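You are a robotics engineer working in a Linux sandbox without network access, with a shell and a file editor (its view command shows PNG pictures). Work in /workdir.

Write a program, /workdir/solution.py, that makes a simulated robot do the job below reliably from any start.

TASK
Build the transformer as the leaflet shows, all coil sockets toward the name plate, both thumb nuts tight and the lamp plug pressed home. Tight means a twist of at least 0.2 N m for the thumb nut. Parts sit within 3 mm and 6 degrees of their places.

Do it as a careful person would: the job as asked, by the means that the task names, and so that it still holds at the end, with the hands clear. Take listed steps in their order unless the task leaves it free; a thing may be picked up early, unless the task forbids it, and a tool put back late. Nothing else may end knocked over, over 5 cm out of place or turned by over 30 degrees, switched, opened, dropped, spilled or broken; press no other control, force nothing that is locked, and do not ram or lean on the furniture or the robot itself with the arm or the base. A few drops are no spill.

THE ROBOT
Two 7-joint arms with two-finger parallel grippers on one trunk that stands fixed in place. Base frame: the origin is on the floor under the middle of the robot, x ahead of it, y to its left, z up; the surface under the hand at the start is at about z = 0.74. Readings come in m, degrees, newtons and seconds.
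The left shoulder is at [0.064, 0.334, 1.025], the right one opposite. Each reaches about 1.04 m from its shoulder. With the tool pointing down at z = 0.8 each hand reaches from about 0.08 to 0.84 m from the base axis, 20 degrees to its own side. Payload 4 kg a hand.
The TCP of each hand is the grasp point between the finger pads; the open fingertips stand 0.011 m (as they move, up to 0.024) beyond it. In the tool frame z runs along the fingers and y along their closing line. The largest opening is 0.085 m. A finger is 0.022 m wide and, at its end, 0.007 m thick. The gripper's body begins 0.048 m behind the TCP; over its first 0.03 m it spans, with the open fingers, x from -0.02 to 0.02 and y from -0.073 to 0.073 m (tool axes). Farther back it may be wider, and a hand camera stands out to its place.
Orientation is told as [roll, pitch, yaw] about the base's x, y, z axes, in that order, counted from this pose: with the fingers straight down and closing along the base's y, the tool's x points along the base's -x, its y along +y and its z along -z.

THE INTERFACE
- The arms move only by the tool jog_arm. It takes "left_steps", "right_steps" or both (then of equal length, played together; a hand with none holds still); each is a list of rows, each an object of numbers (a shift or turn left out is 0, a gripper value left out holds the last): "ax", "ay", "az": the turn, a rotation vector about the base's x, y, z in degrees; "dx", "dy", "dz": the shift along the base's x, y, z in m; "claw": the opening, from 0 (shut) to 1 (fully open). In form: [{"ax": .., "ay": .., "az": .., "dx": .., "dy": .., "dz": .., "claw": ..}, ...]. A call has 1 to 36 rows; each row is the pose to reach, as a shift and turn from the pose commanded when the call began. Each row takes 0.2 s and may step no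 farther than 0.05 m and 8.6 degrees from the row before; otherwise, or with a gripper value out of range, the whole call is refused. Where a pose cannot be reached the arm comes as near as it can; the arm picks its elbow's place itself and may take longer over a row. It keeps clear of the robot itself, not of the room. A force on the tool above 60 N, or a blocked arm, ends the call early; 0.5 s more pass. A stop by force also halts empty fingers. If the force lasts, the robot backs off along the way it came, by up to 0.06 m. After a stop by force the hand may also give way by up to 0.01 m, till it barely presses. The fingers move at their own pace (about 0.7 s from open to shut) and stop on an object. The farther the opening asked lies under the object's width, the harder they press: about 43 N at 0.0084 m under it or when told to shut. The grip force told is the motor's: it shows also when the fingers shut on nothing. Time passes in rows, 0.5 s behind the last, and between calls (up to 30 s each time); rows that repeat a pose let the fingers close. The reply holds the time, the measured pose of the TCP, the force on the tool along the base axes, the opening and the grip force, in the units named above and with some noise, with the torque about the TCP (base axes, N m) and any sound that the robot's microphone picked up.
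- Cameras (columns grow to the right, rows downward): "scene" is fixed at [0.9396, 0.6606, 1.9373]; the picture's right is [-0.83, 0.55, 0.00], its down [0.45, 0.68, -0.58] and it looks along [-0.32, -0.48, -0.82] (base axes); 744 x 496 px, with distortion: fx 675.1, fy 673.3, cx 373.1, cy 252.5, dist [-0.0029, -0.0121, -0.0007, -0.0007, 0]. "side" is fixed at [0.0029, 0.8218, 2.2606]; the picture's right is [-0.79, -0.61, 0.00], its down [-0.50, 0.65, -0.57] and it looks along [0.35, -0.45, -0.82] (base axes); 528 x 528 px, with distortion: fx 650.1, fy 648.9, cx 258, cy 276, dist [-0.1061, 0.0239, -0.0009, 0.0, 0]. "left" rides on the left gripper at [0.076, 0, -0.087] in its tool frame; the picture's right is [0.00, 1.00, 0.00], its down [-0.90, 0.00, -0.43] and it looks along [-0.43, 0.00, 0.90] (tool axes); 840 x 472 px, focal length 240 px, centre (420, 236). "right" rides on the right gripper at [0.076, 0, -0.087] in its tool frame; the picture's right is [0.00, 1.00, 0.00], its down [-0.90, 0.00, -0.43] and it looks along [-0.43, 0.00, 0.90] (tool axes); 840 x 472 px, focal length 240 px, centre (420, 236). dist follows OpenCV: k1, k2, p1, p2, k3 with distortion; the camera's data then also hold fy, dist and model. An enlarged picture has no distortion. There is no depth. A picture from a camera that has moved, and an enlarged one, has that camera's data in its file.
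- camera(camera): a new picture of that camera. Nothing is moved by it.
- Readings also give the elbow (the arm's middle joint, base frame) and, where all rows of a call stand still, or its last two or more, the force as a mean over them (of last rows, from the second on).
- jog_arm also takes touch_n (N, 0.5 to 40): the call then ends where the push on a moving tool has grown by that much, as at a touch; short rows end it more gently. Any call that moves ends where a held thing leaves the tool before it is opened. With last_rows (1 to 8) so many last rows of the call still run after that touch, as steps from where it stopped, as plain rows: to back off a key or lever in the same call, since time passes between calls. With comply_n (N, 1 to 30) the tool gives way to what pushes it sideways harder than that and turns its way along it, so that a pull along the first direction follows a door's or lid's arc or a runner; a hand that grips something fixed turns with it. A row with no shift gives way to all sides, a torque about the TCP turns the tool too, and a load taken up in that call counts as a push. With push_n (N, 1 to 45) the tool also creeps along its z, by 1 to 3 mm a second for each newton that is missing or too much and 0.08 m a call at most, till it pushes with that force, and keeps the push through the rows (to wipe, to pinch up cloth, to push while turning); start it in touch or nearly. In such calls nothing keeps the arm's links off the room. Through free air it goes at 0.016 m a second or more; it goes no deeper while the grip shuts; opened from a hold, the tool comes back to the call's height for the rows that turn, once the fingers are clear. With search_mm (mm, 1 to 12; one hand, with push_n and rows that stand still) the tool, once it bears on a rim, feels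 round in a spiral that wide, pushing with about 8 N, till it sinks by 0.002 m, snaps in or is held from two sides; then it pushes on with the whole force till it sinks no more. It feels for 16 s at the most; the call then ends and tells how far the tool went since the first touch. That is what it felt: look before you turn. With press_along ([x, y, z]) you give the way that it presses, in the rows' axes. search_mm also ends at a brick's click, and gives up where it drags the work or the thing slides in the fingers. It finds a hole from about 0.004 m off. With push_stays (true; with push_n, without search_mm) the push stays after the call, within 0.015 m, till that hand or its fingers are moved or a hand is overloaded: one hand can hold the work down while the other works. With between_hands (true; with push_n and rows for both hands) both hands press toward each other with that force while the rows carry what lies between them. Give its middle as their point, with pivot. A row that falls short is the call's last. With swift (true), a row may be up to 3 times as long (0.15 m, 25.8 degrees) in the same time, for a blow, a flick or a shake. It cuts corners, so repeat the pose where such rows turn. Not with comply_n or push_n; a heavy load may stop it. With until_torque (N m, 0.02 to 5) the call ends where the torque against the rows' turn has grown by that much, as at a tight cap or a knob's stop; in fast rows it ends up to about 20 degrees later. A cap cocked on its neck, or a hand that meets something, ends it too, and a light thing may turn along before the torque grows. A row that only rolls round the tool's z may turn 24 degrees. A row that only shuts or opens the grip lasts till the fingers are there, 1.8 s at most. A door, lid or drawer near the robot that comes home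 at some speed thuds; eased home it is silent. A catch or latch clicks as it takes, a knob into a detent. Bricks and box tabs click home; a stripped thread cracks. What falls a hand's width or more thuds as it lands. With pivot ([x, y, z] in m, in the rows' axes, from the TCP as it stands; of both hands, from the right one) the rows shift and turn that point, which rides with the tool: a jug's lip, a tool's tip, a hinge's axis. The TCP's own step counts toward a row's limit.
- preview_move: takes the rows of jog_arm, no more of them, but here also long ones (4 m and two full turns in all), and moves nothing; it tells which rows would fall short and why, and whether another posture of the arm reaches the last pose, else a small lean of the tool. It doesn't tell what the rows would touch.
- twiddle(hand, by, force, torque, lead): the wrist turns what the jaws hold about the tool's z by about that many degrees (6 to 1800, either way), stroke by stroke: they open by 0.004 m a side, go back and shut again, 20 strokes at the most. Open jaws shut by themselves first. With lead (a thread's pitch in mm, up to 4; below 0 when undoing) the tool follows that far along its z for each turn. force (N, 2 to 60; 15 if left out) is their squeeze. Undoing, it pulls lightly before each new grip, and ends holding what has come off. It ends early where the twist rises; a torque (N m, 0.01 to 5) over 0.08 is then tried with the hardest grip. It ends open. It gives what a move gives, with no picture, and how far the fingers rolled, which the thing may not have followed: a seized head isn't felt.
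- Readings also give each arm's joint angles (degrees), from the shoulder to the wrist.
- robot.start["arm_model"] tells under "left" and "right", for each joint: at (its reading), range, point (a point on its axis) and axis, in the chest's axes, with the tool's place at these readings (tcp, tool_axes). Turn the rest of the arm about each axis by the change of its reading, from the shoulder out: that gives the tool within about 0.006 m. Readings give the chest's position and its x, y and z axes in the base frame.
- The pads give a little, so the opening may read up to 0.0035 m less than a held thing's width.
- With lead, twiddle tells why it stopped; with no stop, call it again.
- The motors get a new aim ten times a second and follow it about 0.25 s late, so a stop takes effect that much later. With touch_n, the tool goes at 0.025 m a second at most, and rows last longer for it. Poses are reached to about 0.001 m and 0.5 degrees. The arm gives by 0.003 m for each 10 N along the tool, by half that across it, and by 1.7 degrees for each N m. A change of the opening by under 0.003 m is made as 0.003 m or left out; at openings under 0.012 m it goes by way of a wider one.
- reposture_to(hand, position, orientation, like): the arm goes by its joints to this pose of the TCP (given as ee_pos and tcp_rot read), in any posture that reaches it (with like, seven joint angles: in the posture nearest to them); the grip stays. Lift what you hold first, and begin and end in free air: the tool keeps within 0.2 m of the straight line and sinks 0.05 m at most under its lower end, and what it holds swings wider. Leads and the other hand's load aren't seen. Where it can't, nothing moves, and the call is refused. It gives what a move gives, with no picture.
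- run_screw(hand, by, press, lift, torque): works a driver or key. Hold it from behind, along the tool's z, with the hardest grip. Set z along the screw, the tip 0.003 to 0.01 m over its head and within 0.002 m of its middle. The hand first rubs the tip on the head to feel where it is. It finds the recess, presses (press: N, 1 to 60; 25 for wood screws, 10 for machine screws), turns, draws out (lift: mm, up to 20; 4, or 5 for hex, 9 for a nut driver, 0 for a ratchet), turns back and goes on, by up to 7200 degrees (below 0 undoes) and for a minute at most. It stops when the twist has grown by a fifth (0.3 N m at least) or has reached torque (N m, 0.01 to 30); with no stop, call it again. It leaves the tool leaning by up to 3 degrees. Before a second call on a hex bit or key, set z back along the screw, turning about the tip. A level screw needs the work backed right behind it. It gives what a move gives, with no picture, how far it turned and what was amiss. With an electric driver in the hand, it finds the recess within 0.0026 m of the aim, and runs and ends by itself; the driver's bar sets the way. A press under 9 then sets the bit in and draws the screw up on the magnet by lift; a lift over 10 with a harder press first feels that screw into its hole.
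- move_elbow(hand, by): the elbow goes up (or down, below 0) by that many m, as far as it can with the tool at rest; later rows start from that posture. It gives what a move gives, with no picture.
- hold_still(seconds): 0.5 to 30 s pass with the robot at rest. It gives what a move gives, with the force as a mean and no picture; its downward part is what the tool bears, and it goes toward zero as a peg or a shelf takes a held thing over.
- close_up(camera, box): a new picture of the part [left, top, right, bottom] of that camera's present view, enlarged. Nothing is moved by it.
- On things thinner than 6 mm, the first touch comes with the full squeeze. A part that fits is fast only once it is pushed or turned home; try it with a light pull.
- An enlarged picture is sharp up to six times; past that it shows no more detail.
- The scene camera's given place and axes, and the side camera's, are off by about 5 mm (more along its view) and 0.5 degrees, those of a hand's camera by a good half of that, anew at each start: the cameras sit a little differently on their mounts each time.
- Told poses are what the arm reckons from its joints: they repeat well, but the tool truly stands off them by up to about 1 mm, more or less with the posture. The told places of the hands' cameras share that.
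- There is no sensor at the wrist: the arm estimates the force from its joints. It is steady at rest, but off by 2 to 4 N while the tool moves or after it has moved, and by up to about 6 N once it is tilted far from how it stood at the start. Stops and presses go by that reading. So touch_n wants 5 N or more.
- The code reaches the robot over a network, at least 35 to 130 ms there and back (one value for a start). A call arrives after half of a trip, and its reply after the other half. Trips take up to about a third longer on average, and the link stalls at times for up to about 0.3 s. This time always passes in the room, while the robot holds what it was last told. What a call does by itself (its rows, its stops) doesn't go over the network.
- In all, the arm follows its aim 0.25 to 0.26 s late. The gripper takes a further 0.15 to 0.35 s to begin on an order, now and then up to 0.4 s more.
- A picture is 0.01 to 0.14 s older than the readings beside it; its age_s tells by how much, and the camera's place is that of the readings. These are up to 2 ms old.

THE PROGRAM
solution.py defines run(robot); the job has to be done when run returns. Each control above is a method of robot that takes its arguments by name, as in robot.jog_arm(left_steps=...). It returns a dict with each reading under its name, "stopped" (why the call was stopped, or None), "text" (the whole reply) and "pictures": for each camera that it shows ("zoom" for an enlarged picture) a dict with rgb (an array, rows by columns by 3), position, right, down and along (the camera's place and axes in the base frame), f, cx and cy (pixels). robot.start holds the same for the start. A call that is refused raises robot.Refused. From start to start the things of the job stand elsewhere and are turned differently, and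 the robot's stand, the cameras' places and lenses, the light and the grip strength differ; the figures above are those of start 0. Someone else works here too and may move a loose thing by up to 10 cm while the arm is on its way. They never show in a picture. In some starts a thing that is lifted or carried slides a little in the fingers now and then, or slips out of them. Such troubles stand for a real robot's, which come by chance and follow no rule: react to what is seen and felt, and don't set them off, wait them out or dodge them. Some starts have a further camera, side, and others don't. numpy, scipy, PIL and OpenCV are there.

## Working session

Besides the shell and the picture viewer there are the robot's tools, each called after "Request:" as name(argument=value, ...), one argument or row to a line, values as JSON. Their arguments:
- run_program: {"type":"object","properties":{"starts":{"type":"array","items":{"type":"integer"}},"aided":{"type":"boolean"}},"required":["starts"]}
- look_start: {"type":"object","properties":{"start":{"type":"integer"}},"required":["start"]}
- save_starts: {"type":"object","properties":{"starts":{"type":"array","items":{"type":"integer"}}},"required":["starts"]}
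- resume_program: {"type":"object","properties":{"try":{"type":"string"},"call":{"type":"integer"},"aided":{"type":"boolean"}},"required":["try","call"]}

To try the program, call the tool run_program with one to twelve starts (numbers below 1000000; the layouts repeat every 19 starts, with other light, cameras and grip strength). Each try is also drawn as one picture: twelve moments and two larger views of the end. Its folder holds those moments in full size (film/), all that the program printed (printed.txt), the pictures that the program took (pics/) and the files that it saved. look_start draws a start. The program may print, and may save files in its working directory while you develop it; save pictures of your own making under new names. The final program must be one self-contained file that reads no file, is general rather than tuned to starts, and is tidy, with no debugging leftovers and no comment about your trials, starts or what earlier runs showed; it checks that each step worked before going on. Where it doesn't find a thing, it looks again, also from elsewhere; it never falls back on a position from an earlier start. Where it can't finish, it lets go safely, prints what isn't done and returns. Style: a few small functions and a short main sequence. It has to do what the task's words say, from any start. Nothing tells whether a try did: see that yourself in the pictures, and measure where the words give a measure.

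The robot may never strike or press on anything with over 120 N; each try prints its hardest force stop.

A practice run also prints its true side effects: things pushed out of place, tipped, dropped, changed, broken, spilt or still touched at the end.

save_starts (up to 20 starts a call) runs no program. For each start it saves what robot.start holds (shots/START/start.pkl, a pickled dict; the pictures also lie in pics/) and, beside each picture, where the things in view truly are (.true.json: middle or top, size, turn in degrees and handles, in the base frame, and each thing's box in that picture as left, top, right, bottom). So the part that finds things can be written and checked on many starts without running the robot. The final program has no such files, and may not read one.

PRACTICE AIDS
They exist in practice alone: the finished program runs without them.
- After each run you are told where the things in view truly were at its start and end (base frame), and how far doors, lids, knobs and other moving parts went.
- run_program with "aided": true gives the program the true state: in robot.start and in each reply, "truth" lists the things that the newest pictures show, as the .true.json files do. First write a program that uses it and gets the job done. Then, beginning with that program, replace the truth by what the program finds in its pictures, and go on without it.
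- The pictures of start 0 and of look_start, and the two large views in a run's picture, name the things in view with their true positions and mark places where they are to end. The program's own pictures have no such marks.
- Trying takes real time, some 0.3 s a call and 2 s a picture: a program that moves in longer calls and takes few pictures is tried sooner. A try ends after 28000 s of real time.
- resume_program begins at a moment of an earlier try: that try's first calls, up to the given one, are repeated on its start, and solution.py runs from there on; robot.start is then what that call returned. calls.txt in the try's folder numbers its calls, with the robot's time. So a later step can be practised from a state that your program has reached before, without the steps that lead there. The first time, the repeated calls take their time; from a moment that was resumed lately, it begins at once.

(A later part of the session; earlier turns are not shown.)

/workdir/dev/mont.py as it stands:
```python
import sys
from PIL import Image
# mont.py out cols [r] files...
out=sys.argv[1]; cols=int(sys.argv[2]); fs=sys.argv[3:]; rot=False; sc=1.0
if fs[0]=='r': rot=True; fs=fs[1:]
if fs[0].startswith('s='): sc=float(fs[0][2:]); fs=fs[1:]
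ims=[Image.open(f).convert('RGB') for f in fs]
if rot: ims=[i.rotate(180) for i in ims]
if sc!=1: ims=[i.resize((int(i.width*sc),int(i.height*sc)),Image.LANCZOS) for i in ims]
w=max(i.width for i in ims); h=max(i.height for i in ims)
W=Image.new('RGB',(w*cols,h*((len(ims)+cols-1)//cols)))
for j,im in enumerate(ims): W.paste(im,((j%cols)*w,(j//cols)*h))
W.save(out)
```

Request:
run_program(
  starts=[100,101,102,103,104,105,106,107,108,109,110,111],
)

```text
start 100: the program ran to its end; ended at 961 s after 260 calls; force stops 0; side effects: none; picture: runs/031_start100/film.png
truly, at the start (base frame, m): horseshoe core middle [0.428, 0.032, 0.776], turned 42.0 degrees; red coil middle [0.702, 0.049, 0.764], turned -72.0 degrees; green coil middle [0.593, -0.174, 0.752], turned -119.0 degrees; yellow coil middle [0.539, -0.289, 0.752], turned 132.0 degrees; iron yoke middle [0.389, 0.234, 0.75], turned 98.0 degrees; clamp bar middle [0.414, -0.164, 0.745], turned -3.0 degrees; thumb nut middle [0.604, 0.277, 0.747], turned -105.0 degrees; thumb nut middle [0.432, -0.102, 0.747], turned 30.0 degrees; lamp plug middle [0.728, -0.159, 0.749], turned -152.0 degrees; blue resistor middle [0.487, 0.607, 0.765], turned -90.0 degrees; white link plug middle [0.549, 0.607, 0.765], turned -90.0 degrees
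truly, at the end (base frame, m): horseshoe core middle [0.585, -0.01, 0.788], turned 90.0 degrees; red coil middle [0.581, 0.025, 0.796], turned -90.0 degrees; green coil middle [0.582, -0.045, 0.784], turned -90.0 degrees; yellow coil middle [0.571, -0.045, 0.808], turned -91.0 degrees; iron yoke middle [0.585, -0.011, 0.834], turned -90.0 degrees; clamp bar middle [0.586, -0.01, 0.849], turned 90.0 degrees; thumb nut middle [0.585, 0.072, 0.861], turned -129.0 degrees; thumb nut middle [0.585, -0.092, 0.861], turned -79.0 degrees; lamp plug middle [0.545, -0.045, 0.831], turned 89.0 degrees; blue resistor middle [0.487, 0.607, 0.765], turned -90.0 degrees; white link plug middle [0.549, 0.607, 0.765], turned -90.0 degrees; black transistor middle [0.611, 0.609, 0.765], turned -90.0 degrees; parts holder middle [0.58, 0.64, 0.75], turned -90.0 degrees

start 101: the program ran to its end; ended at 956 s after 275 calls; force stops 0; side effects: none; picture: runs/031_start101/film.png
truly, at the start (base frame, m): horseshoe core middle [0.671, 0.361, 0.776], turned -125.0 degrees; red coil middle [0.652, 0.184, 0.764], turned 30.0 degrees; green coil middle [0.728, -0.146, 0.752], turned -86.0 degrees; yellow coil middle [0.629, -0.447, 0.752], turned -63.0 degrees; iron yoke middle [0.463, 0.085, 0.75], turned -5.0 degrees; clamp bar middle [0.435, -0.009, 0.745], turned 21.0 degrees; thumb nut middle [0.503, 0.148, 0.747], turned 154.0 degrees; thumb nut middle [0.67, -0.252, 0.747], turned 106.0 degrees; lamp plug middle [0.508, -0.165, 0.749], turned -180.0 degrees; lamp holder middle [0.69, -0.34, 0.75], turned -90.0 degrees; transformer leaflet middle [0.885, -0.167, 0.873], turned -88.0 degrees
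truly, at the end (base frame, m): horseshoe core middle [0.635, -0.06, 0.788], turned 90.0 degrees; red coil middle [0.631, -0.026, 0.796], turned -90.0 degrees; green coil middle [0.632, -0.096, 0.784], turned -90.0 degrees; yellow coil middle [0.621, -0.096, 0.808], turned -91.0 degrees; iron yoke middle [0.634, -0.06, 0.834], turned 90.0 degrees; clamp bar middle [0.635, -0.06, 0.849], turned 90.0 degrees; thumb nut middle [0.635, 0.022, 0.861], turned -116.0 degrees; thumb nut middle [0.635, -0.142, 0.861], turned 52.0 degrees; lamp plug middle [0.595, -0.095, 0.831], turned 89.0 degrees; blue resistor middle [0.537, 0.557, 0.765], turned -90.0 degrees; white link plug middle [0.599, 0.557, 0.765], turned -90.0 degrees

start 102: the program ran to its end; ended at 941 s after 248 calls; force stops 0; side effects: none; picture: runs/031_start102/film.png
truly, at the start (base frame, m): horseshoe core middle [0.661, 0.301, 0.776], turned -121.0 degrees; red coil middle [0.522, 0.236, 0.764], turned -96.0 degrees; green coil middle [0.701, 0.053, 0.752], turned 51.0 degrees; yellow coil middle [0.791, -0.3, 0.752], turned -170.0 degrees; iron yoke middle [0.743, 0.245, 0.75], turned 83.0 degrees; clamp bar middle [0.375, 0.007, 0.745], turned -175.0 degrees; thumb nut middle [0.54, 0.313, 0.747], turned 117.0 degrees; thumb nut middle [0.543, -0.137, 0.747], turned -29.0 degrees; lamp plug middle [0.552, -0.305, 0.749], turned 170.0 degrees; lamp holder middle [0.64, -0.24, 0.75], turned -90.0 degrees
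truly, at the end (base frame, m): horseshoe core middle [0.585, 0.04, 0.788], turned 90.0 degrees; red coil middle [0.582, 0.076, 0.796], turned -90.0 degrees; green coil middle [0.581, 0.005, 0.784], turned -90.0 degrees; yellow coil middle [0.572, 0.005, 0.808], turned -90.0 degrees; iron yoke middle [0.585, 0.04, 0.834], turned -90.0 degrees; clamp bar middle [0.585, 0.04, 0.849], turned 90.0 degrees; thumb nut middle [0.585, 0.122, 0.861], turned 9.0 degrees; thumb nut middle [0.585, -0.042, 0.861], turned -110.0 degrees; lamp plug middle [0.546, 0.005, 0.831], turned 90.0 degrees; blue resistor middle [0.487, 0.657, 0.765], turned -90.0 degrees; white link plug middle [0.549, 0.657, 0.765], turned -90.0 degrees

start 103: the program ran to its end; ended at 1302 s after 420 calls; force stops 0; side effects: none; picture: runs/031_start103/film.png
truly, at the start (base frame, m): horseshoe core middle [0.731, 0.134, 0.776], turned 96.0 degrees; red coil middle [0.614, 0.331, 0.764], turned 4.0 degrees; green coil middle [0.761, -0.243, 0.752], turned 61.0 degrees; yellow coil middle [0.643, -0.336, 0.752], turned -105.0 degrees; iron yoke middle [0.546, 0.23, 0.75], turned -52.0 degrees; clamp bar middle [0.445, 0.098, 0.745], turned -19.0 degrees; thumb nut middle [0.805, 0.116, 0.747], turned -115.0 degrees; thumb nut middle [0.756, -0.028, 0.747], turned 165.0 degrees; lamp plug middle [0.563, -0.126, 0.749], turned -35.0 degrees
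truly, at the end (base frame, m): horseshoe core middle [0.635, 0.04, 0.788], turned 90.0 degrees; red coil middle [0.631, 0.075, 0.796], turned -90.0 degrees; green coil middle [0.632, 0.005, 0.784], turned -90.0 degrees; yellow coil middle [0.621, 0.006, 0.808], turned -89.0 degrees; iron yoke middle [0.636, 0.041, 0.834], turned -90.0 degrees; clamp bar middle [0.634, 0.041, 0.849], turned -90.0 degrees; thumb nut middle [0.635, 0.122, 0.861], turned -165.0 degrees; thumb nut middle [0.635, -0.042, 0.861], turned 167.0 degrees; lamp plug middle [0.595, 0.005, 0.831], turned 91.0 degrees; blue resistor middle [0.537, 0.657, 0.765], turned -90.0 degrees
left nut: the left hand didn't get through: stopped in row 9 (left hand): the held thing left the tool; the commanded pose is now the measured one

start 104: the program ran to its end; ended at 981 s after 277 calls; force stops 1, the hardest at 60 N; side effects: none; picture: runs/031_start104/film.png
truly, at the start (base frame, m): horseshoe core middle [0.665, 0.311, 0.776], turned -147.0 degrees; red coil middle [0.489, 0.075, 0.764], turned -103.0 degrees; green coil middle [0.569, -0.201, 0.752], turned -4.0 degrees; yellow coil middle [0.629, -0.408, 0.752], turned 38.0 degrees; iron yoke middle [0.57, 0.256, 0.75], turned -122.0 degrees; clamp bar middle [0.427, -0.136, 0.745], turned -179.0 degrees; thumb nut middle [0.367, 0.165, 0.747], turned -87.0 degrees; thumb nut middle [0.713, -0.401, 0.747], turned 40.0 degrees; lamp plug middle [0.447, -0.227, 0.749], turned -81.0 degrees
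truly, at the end (base frame, m): horseshoe core middle [0.635, -0.01, 0.788], turned 90.0 degrees; red coil middle [0.631, 0.026, 0.796], turned -90.0 degrees; green coil middle [0.632, -0.046, 0.784], turned -90.0 degrees; yellow coil middle [0.622, -0.046, 0.808], turned -90.0 degrees; iron yoke middle [0.635, -0.01, 0.834], turned 90.0 degrees; clamp bar middle [0.635, -0.01, 0.849], turned 90.0 degrees; thumb nut middle [0.635, 0.072, 0.861], turned -170.0 degrees; thumb nut middle [0.635, -0.092, 0.861], turned 54.0 degrees; lamp plug middle [0.596, -0.046, 0.831], turned 90.0 degrees; blue resistor middle [0.537, 0.607, 0.765], turned -90.0 degrees; white link plug middle [0.599, 0.607, 0.765], turned -90.0 degrees

start 105: the program ran to its end; ended at 1173 s after 354 calls; force stops 0; side effects: none; picture: runs/031_start105/film.png
truly, at the start (base frame, m): horseshoe core middle [0.73, 0.314, 0.776], turned -16.0 degrees; red coil middle [0.46, 0.319, 0.764], turned 30.0 degrees; green coil middle [0.44, -0.309, 0.752], turned 156.0 degrees; yellow coil middle [0.748, -0.095, 0.752], turned 161.0 degrees; iron yoke middle [0.65, 0.134, 0.75], turned 149.0 degrees; clamp bar middle [0.414, -0.092, 0.745], turned -32.0 degrees; thumb nut middle [0.447, 0.148, 0.747], turned -23.0 degrees; thumb nut middle [0.623, -0.137, 0.747], turned 129.0 degrees; lamp plug middle [0.689, -0.204, 0.749], turned 122.0 degrees; lamp holder middle [0.64, -0.29, 0.75], turned -90.0 degrees
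truly, at the end (base frame, m): horseshoe core middle [0.585, -0.01, 0.788], turned -90.0 degrees; red coil middle [0.582, 0.025, 0.796], turned -89.0 degrees; green coil middle [0.582, -0.045, 0.784], turned -90.0 degrees; yellow coil middle [0.572, -0.045, 0.808], turned -91.0 degrees; iron yoke middle [0.585, -0.01, 0.834], turned 90.0 degrees; clamp bar middle [0.585, -0.009, 0.849], turned 90.0 degrees; thumb nut middle [0.585, -0.092, 0.861], turned -71.0 degrees; thumb nut middle [0.585, 0.072, 0.861], turned 65.0 degrees; lamp plug middle [0.546, -0.045, 0.831], turned 89.0 degrees; blue resistor middle [0.487, 0.607, 0.765], turned -90.0 degrees; white link plug middle [0.549, 0.607, 0.765], turned -90.0 degrees; black transistor middle [0.611, 0.609, 0.765], turned -90.0 degrees; parts holder middle [0.58, 0.64, 0.75], turned -90.0 degrees
green coil: the green coil isn't in the fingers

start 106: the program ran to its end; ended at 1026 s after 278 calls; force stops 0; side effects: none; picture: runs/031_start106/film.png
truly, at the start (base frame, m): horseshoe core middle [0.722, 0.388, 0.776], turned -81.0 degrees; red coil middle [0.664, 0.124, 0.764], turned -164.0 degrees; green coil middle [0.418, -0.245, 0.752], turned 156.0 degrees; yellow coil middle [0.546, -0.166, 0.752], turned 151.0 degrees; iron yoke middle [0.542, 0.292, 0.75], turned -76.0 degrees; clamp bar middle [0.355, -0.026, 0.745], turned 169.0 degrees; thumb nut middle [0.508, 0.176, 0.747], turned -35.0 degrees; thumb nut middle [0.704, -0.248, 0.747], turned -162.0 degrees; lamp plug middle [0.695, -0.034, 0.749], turned 132.0 degrees; lamp holder middle [0.64, -0.24, 0.75], turned -90.0 degrees
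truly, at the end (base frame, m): horseshoe core middle [0.585, 0.04, 0.788], turned -90.0 degrees; red coil middle [0.581, 0.076, 0.796], turned -90.0 degrees; green coil middle [0.582, 0.006, 0.784], turned -90.0 degrees; yellow coil middle [0.572, 0.006, 0.808], turned -90.0 degrees; iron yoke middle [0.584, 0.04, 0.834], turned -90.0 degrees; clamp bar middle [0.585, 0.04, 0.849], turned 91.0 degrees; thumb nut middle [0.585, 0.122, 0.861], turned -136.0 degrees; thumb nut middle [0.585, -0.042, 0.861], turned -150.0 degrees; lamp plug middle [0.546, 0.006, 0.831], turned 90.0 degrees; blue resistor middle [0.487, 0.657, 0.765], turned -90.0 degrees; white link plug middle [0.549, 0.657, 0.765], turned -90.0 degrees

start 107: the program ran to its end; ended at 1098 s after 323 calls; force stops 0; side effects: none; picture: runs/031_start107/film.png
truly, at the start (base frame, m): horseshoe core middle [0.707, 0.256, 0.776], turned -76.0 degrees; red coil middle [0.754, 0.109, 0.764], turned 175.0 degrees; green coil middle [0.775, -0.086, 0.752], turned 141.0 degrees; yellow coil middle [0.871, -0.236, 0.752], turned 175.0 degrees; iron yoke middle [0.707, 0.432, 0.75], turned 167.0 degrees; clamp bar middle [0.436, 0.062, 0.745], turned -127.0 degrees; thumb nut middle [0.76, 0.177, 0.747], turned 10.0 degrees; thumb nut middle [0.595, -0.159, 0.747], turned -96.0 degrees; lamp plug middle [0.551, 0.018, 0.749], turned -154.0 degrees
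truly, at the end (base frame, m): horseshoe core middle [0.635, 0.04, 0.788], turned -90.0 degrees; red coil middle [0.632, 0.075, 0.796], turned -90.0 degrees; green coil middle [0.632, 0.005, 0.784], turned -90.0 degrees; yellow coil middle [0.621, 0.005, 0.808], turned -89.0 degrees; iron yoke middle [0.636, 0.04, 0.834], turned 90.0 degrees; clamp bar middle [0.636, 0.039, 0.849], turned 90.0 degrees; thumb nut middle [0.635, 0.122, 0.861], turned -74.0 degrees; thumb nut middle [0.635, -0.042, 0.861], turned -90.0 degrees; lamp plug middle [0.595, 0.005, 0.831], turned 91.0 degrees; blue resistor middle [0.537, 0.657, 0.765], turned -90.0 degrees

start 108: the program ran to its end; ended at 1274 s after 393 calls; force stops 0; side effects: none; picture: runs/031_start108/film.png
truly, at the start (base frame, m): horseshoe core middle [0.468, 0.226, 0.776], turned -73.0 degrees; red coil middle [0.703, 0.385, 0.764], turned 29.0 degrees; green coil middle [0.594, -0.18, 0.752], turned 59.0 degrees; yellow coil middle [0.692, -0.168, 0.752], turned -10.0 degrees; iron yoke middle [0.773, 0.23, 0.75], turned -43.0 degrees; clamp bar middle [0.409, -0.124, 0.745], turned 50.0 degrees; thumb nut middle [0.627, 0.23, 0.747], turned -105.0 degrees; thumb nut middle [0.703, -0.292, 0.747], turned -9.0 degrees; lamp plug middle [0.507, -0.296, 0.749], turned 178.0 degrees; lamp holder middle [0.64, -0.29, 0.75], turned -90.0 degrees; blue resistor middle [0.487, 0.607, 0.765], turned -90.0 degrees; white link plug middle [0.549, 0.607, 0.765], turned -90.0 degrees
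truly, at the end (base frame, m): horseshoe core middle [0.585, -0.01, 0.788], turned -90.0 degrees; red coil middle [0.581, 0.025, 0.796], turned -90.0 degrees; green coil middle [0.582, -0.046, 0.784], turned -90.0 degrees; yellow coil middle [0.572, -0.046, 0.808], turned -90.0 degrees; iron yoke middle [0.585, -0.011, 0.834], turned -90.0 degrees; clamp bar middle [0.586, -0.009, 0.849], turned -90.0 degrees; thumb nut middle [0.585, 0.072, 0.861], turned 160.0 degrees; thumb nut middle [0.585, -0.092, 0.861], turned 17.0 degrees; lamp plug middle [0.545, -0.046, 0.831], turned 90.0 degrees; blue resistor middle [0.487, 0.607, 0.765], turned -90.0 degrees; white link plug middle [0.549, 0.607, 0.765], turned -90.0 degrees; black transistor middle [0.611, 0.609, 0.765], turned -90.0 degrees; parts holder middle [0.58, 0.64, 0.75], turned -90.0 degrees
red coil: the red coil isn't in the fingers
red coil: the left hand didn't get through: stopped in row 4 (left hand): the held thing left the tool; the commanded pose is now the measured one

start 109: the program ran to its end; ended at 1012 s after 288 calls; force stops 0; side effects: none; picture: runs/031_start109/film.png
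truly, at the start (base frame, m): horseshoe core middle [0.752, 0.191, 0.776], turned 116.0 degrees; red coil middle [0.546, 0.374, 0.764], turned 42.0 degrees; green coil middle [0.461, -0.22, 0.752], turned -1.0 degrees; yellow coil middle [0.748, -0.054, 0.752], turned -7.0 degrees; iron yoke middle [0.425, 0.129, 0.75], turned -175.0 degrees; clamp bar middle [0.512, 0.073, 0.745], turned -89.0 degrees; thumb nut middle [0.553, 0.258, 0.747], turned 62.0 degrees; thumb nut middle [0.85, -0.228, 0.747], turned -74.0 degrees; lamp plug middle [0.402, -0.001, 0.749], turned -113.0 degrees
truly, at the end (base frame, m): horseshoe core middle [0.635, 0.04, 0.788], turned 90.0 degrees; red coil middle [0.632, 0.075, 0.796], turned -90.0 degrees; green coil middle [0.632, 0.005, 0.784], turned -90.0 degrees; yellow coil middle [0.622, 0.004, 0.808], turned -88.0 degrees; iron yoke middle [0.636, 0.041, 0.834], turned -90.0 degrees; clamp bar middle [0.636, 0.04, 0.849], turned 90.0 degrees; thumb nut middle [0.635, 0.122, 0.861], turned 28.0 degrees; thumb nut middle [0.635, -0.042, 0.861], turned -58.0 degrees; lamp plug middle [0.596, 0.003, 0.831], turned 92.0 degrees; blue resistor middle [0.537, 0.657, 0.765], turned -90.0 degrees

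start 110: the program ran to its end; ended at 949 s after 264 calls; force stops 0; side effects: none; picture: runs/031_start110/film.png
truly, at the start (base frame, m): horseshoe core middle [0.687, 0.189, 0.776], turned -55.0 degrees; red coil middle [0.549, 0.211, 0.764], turned -111.0 degrees; green coil middle [0.714, -0.028, 0.752], turned -77.0 degrees; yellow coil middle [0.601, -0.413, 0.752], turned 25.0 degrees; iron yoke middle [0.418, 0.062, 0.75], turned 89.0 degrees; clamp bar middle [0.479, 0.049, 0.745], turned 77.0 degrees; thumb nut middle [0.682, 0.083, 0.747], turned 173.0 degrees; thumb nut middle [0.561, -0.18, 0.747], turned 15.0 degrees; lamp plug middle [0.439, -0.175, 0.749], turned -11.0 degrees; lamp holder middle [0.64, -0.29, 0.75], turned -90.0 degrees
truly, at the end (base frame, m): horseshoe core middle [0.585, -0.01, 0.788], turned -90.0 degrees; red coil middle [0.581, 0.026, 0.796], turned -90.0 degrees; green coil middle [0.582, -0.045, 0.784], turned -90.0 degrees; yellow coil middle [0.572, -0.044, 0.808], turned -90.0 degrees; iron yoke middle [0.585, -0.009, 0.834], turned 90.0 degrees; clamp bar middle [0.585, -0.009, 0.849], turned -90.0 degrees; thumb nut middle [0.585, 0.072, 0.861], turned 132.0 degrees; thumb nut middle [0.585, -0.092, 0.861], turned -64.0 degrees; lamp plug middle [0.545, -0.044, 0.831], turned 90.0 degrees; blue resistor middle [0.487, 0.607, 0.765], turned -90.0 degrees; white link plug middle [0.549, 0.607, 0.765], turned -90.0 degrees; black transistor middle [0.611, 0.609, 0.765], turned -90.0 degrees; parts holder middle [0.58, 0.64, 0.75], turned -90.0 degrees

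start 111: the program ran to its end; ended at 980 s after 279 calls; force stops 0; side effects: none; picture: runs/031_start111/film.png
truly, at the start (base frame, m): horseshoe core middle [0.523, 0.122, 0.776], turned -83.0 degrees; red coil middle [0.6, 0.143, 0.764], turned -51.0 degrees; green coil middle [0.718, -0.026, 0.752], turned -18.0 degrees; yellow coil middle [0.482, -0.216, 0.752], turned -20.0 degrees; iron yoke middle [0.413, 0.119, 0.75], turned -168.0 degrees; clamp bar middle [0.342, -0.06, 0.745], turned 46.0 degrees; thumb nut middle [0.707, 0.088, 0.747], turned 158.0 degrees; thumb nut middle [0.475, -0.298, 0.747], turned 34.0 degrees; lamp plug middle [0.736, -0.375, 0.749], turned -4.0 degrees; lamp holder middle [0.64, -0.34, 0.75], turned -90.0 degrees
truly, at the end (base frame, m): horseshoe core middle [0.585, -0.06, 0.788], turned -90.0 degrees; red coil middle [0.581, -0.025, 0.796], turned -90.0 degrees; green coil middle [0.582, -0.096, 0.784], turned -90.0 degrees; yellow coil middle [0.571, -0.096, 0.808], turned -89.0 degrees; iron yoke middle [0.585, -0.061, 0.834], turned 90.0 degrees; clamp bar middle [0.585, -0.061, 0.849], turned -90.0 degrees; thumb nut middle [0.585, 0.022, 0.861], turned 66.0 degrees; thumb nut middle [0.585, -0.142, 0.861], turned 56.0 degrees; lamp plug middle [0.545, -0.096, 0.831], turned 91.0 degrees; blue resistor middle [0.487, 0.557, 0.765], turned -90.0 degrees; white link plug middle [0.549, 0.557, 0.765], turned -90.0 degrees; black transistor middle [0.611, 0.559, 0.765], turned -90.0 degrees; parts holder middle [0.58, 0.59, 0.75], turned -90.0 degrees
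```

```bash
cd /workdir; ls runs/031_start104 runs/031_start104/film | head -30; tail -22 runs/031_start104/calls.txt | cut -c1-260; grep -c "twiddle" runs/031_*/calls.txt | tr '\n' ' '
```

```text
runs/031_start104:
calls.txt
film
film.png
pics
printed.txt
solution.py

runs/031_start104/film:
00_0s.png
01_27s.png
02_65s.png
03_95s.png
04_125s.png
05_176s.png
06_224s.png
07_315s.png
08_395s.png
09_597s.png
10_896s.png
11_981s.png
256 922.9 s jog_arm
257 928.6 s reposture_to
258 932.7 s jog_arm
259 934.7 s jog_arm
260 934.7 s close_up
261 939.6 s jog_arm
262 939.7 s close_up
263 944.7 s jog_arm
264 947.9 s jog_arm
265 950.5 s jog_arm
266 953.6 s jog_arm
267 956.2 s jog_arm
268 958.7 s jog_arm
269 959.9 s jog_arm
270 961.9 s jog_arm
271 966.0 s jog_arm
272 966.1 s close_up
273 971.2 s jog_arm
274 971.2 s close_up
275 977.1 s jog_arm
276 980.1 s jog_arm
277 981.0 s jog_arm
runs/031_start100/calls.txt:6 runs/031_start101/calls.txt:6 runs/031_start102/calls.txt:6 runs/031_start103/calls.txt:6 runs/031_start104/calls.txt:6 runs/031_start105/calls.txt:6 runs/031_start106/calls.txt:6 runs/031_start107/calls.txt:6 runs/031_start108/calls.txt:6 runs/031_start109/calls.txt:6 runs/031_start110/calls.txt:6 runs/031_start111/calls.txt:6 
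```

View /workdir/runs/031_start104/film.png

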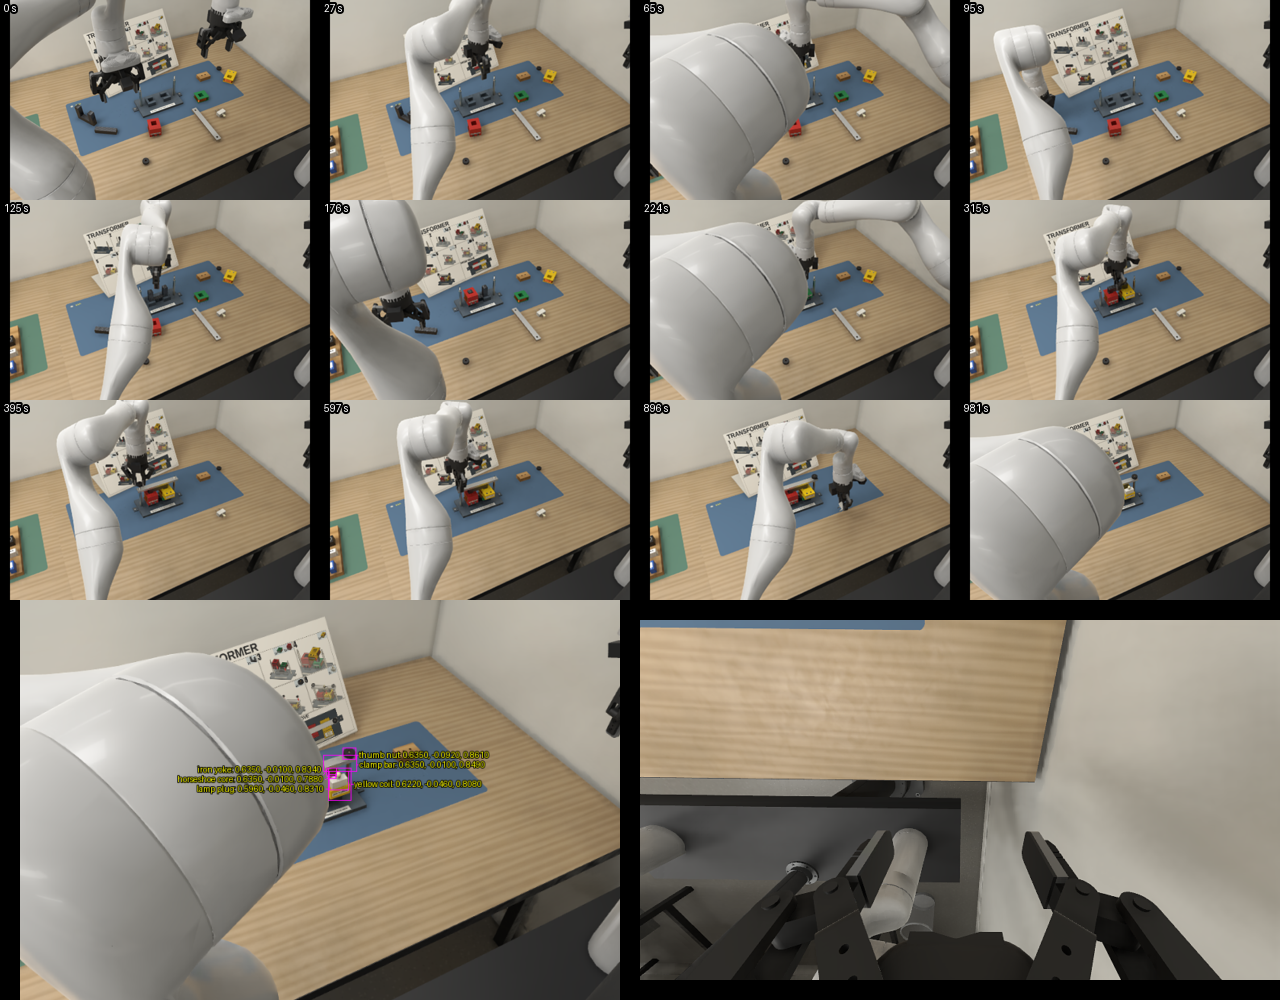

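```bash
cd /workdir; python3 dev/mont.py /tmp/m.png 3 s=0.62 $(for d in runs/031_*; do ls $d/pics/*.png | sort -t/ -k4 -n | tail -1; done); grep -hE "\|S" runs/0{22,23,25,27,28,29,30}_*/log.txt | grep -vE "torque asked|as much as was asked|held thing left" | sed -E 's/ q\[[^]]*\]//; s/ M\[[^]]*\]//' | cut -c1-260 | head; grep -h "'push_n': [234][05]" runs/030_*/log.txt | sed -E 's/.*push_n.: ([0-9]+).* F(\[[^]]*\]).* L[0-9.]+ ?(.*)/\1 \2 \3/' | grep -E "snap|^45|^40" | cut -c1-110; sed -n 1,6p runs/031_start104/calls.txt; awk '{d=$2-p; p=$2; if($4=="jog_arm" && d<1.3) printf "%s:%.1f ",$1,d}' runs/031_start104/calls.txt
```

```text
  #211 t458.2 l jog_3 {'push_n': 15, 'press_along': [0, 0, -1], 'search_mm': 4} -> [586.  -28.1 887.2] [  0.    1.3 149.5] F[-0.4  0.8  3. ] g26.0/47.6 L0.25 the left tool went since the first touch: [-0.0009, 0.0008, -0.0054] stopped in row 3 (left hand): it 
  #295 t982.2 l jog_3 {'push_n': 15, 'press_along': [0, 0, -1], 'search_mm': 4} -> [ 526.  -144.2  845.2] [   3.2   65.1 -177.7] F[0.  2.7 0.1] g38.0/48.0 L0.45 the left tool went since the first touch: [-0.0036, 0.0021, -0.0064] stopped in row 3 (left hand): 
  #228 t702.7 r jog_3 {'push_n': 15, 'press_along': [0, 0, -1], 'search_mm': 4} -> [633.5 -40.7 885.1] [   0.2   -0.3 -150.1] F[0.7 1.2 0.2] g25.4/49.0 L0.29 the right tool went since the first touch: [-0.002, 0.0001, -0.0061] stopped in row 3 (right hand): it
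  #301 t1047.6 r jog_3 {'push_n': 15, 'press_along': [0, 0, -1], 'search_mm': 4} -> [593.1   5.  853.3] [  -2.3    3.  -178.7] F[ 1.5  0.6 -0.5] g37.8/48.1 L0.32 the right tool went since the first touch: [-0.0051, 0.0003, -0.0097] stopped in row 3 (right hand
  #311 t1060.9 l jog_3 {'push_n': 15, 'press_along': [0, 0, -1], 'search_mm': 4} -> [575.6 -41.2 844.9] [   2.6   64.  -179.5] F[ 0.6 -1.7  2.1] g38.1/46.1 L0.56 the left tool went since the first touch: [-0.003, 0.0041, -0.0061] stopped in row 3 (left hand): 
  #214 t501.3 l jog_3 {'push_n': 15, 'press_along': [0, 0, -1], 'search_mm': 4} -> [582.7 123.  885.4] [  0.1   0.6 150. ] F[-0.2 -0.3  0.9] g25.7/37.1 L0.33 the left tool went since the first touch: [-0.0017, 0.0013, -0.006] stopped in row 3 (left hand): it s
  #337 t1114.2 l jog_3 {'push_n': 15, 'press_along': [0, 0, -1], 'search_mm': 4} -> [526.7 -43.1 846.6] [   0.9   61.9 -178.9] F[-1.6  2.5  3.3] g38.1/41.9 L0.47 the left tool went since the first touch: [-0.0017, 0.0007, -0.0054] stopped in row 3 (left hand):
  #260 t964.9 l jog_3 {'push_n': 15, 'press_along': [0, 0, -1], 'search_mm': 4} -> [526.3 -95.1 845.3] [   3.1   64.6 -177.8] F[ 2.8 -0.6  0.2] g38.1/44.8 L0.47 the left tool went since the first touch: [-0.0035, 0.0023, -0.0066] stopped in row 3 (left hand): 
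  #49 t119.9 l jog_3 {'push_n': 15, 'press_along': [0, 0, -1], 'search_mm': 4} -> [632.7  38.9 793.3] [-0.5  6.7 89.5] F[ 1.8 -2.4 -2.2] g20.0/36.8 L0.33 the left tool went since the first touch: [-0.0032, 0.0033, -0.01] stopped in row 3 (left hand): it sank a
  #55 t135.2 l jog_3 {'push_n': 15, 'press_along': [0, 0, -1], 'search_mm': 4} -> [633.1  34.8 782.6] [ 0.7 -9.6 90.2] F[ 0.3 -1.6 -2.2] g20.0/37.1 L0.41 the left tool went since the first touch: [-0.003, 0.0013, -0.0202] stopped in row 3 (left hand): it sank 
30 [-3.8 -2.6 30.2] heard: snap 
40 [-6.5 -4.2 39.1] heard: snap 
40 [-2.8  5.6 40.1] heard: snap 
35 [-8.9 -5.3 33.7] heard: snap 
35 [-3.6  3.7 34.4] heard: snap 
20 [-3.7 -2.  19.8] heard: snap 
40 [-8.8 -5.3 40.1] heard: snap 
40 [-5.3 -1.6 40.1] heard: snap 
35 [-6.6 -4.3 34.8] heard: snap 
25 [-7.9  3.2 25.2] heard: snap 
40 [-4.6  4.3 40.7] heard: snap 
35 [-2.9  4.  34.8] heard: snap 
1 6.0 s reposture_to
2 6.0 s camera
3 12.6 s reposture_to
4 12.7 s camera
5 16.1 s jog_arm
6 18.2 s jog_arm
9:0.9 25:1.0 28:1.1 37:0.8 49:1.0 72:1.2 79:0.7 82:0.9 99:0.7 105:0.8 124:0.8 160:0.7 176:1.1 191:0.9 211:1.2 215:1.0 218:1.1 231:1.3 237:0.8 247:1.1 253:1.1 269:1.2 277:0.9 
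```

View /tmp/m.png

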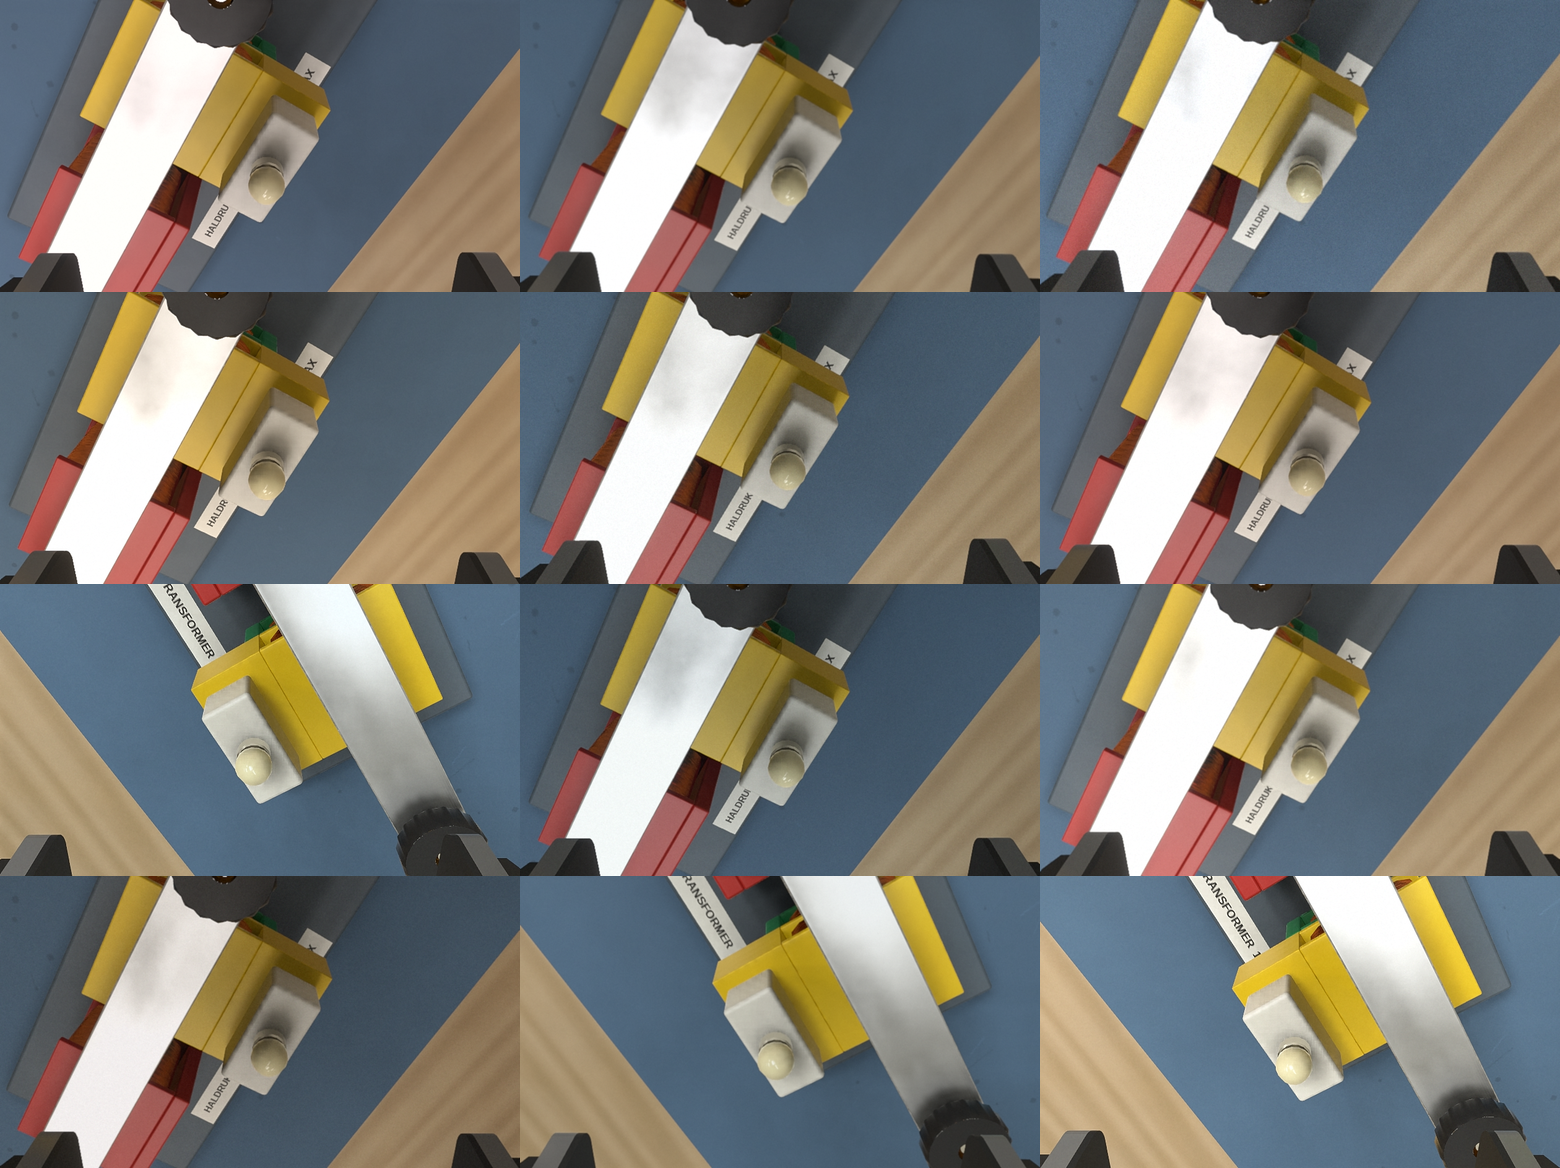

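```bash
cd /workdir && cmp solution.py backup/solution_031.py && echo "identical to tested build" && python3 -m py_compile solution.py && wc -l solution.py && grep -nE "open\(|pickle|truth|imwrite|\.save\(|np\.load|json" solution.py; ls -d runs/031_*; for d in runs/031_*; do echo "== $d"; cat $d/printed.txt; done; ls runs/031_start104
```

```text
identical to tested build
1466 solution.py
runs/031_start100
runs/031_start101
runs/031_start102
runs/031_start103
runs/031_start104
runs/031_start105
runs/031_start106
runs/031_start107
runs/031_start108
runs/031_start109
runs/031_start110
runs/031_start111
== runs/031_start100
== runs/031_start101
== runs/031_start102
== runs/031_start103
left nut: the left hand didn't get through: stopped in row 9 (left hand): the held thing left the tool; the commanded pose is now the measured one
== runs/031_start104
== runs/031_start105
green coil: the green coil isn't in the fingers
== runs/031_start106
== runs/031_start107
== runs/031_start108
red coil: the red coil isn't in the fingers
red coil: the left hand didn't get through: stopped in row 4 (left hand): the held thing left the tool; the commanded pose is now the measured one
== runs/031_start109
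== runs/031_start110
== runs/031_start111
calls.txt
film
film.png
pics
printed.txt
solution.py
```

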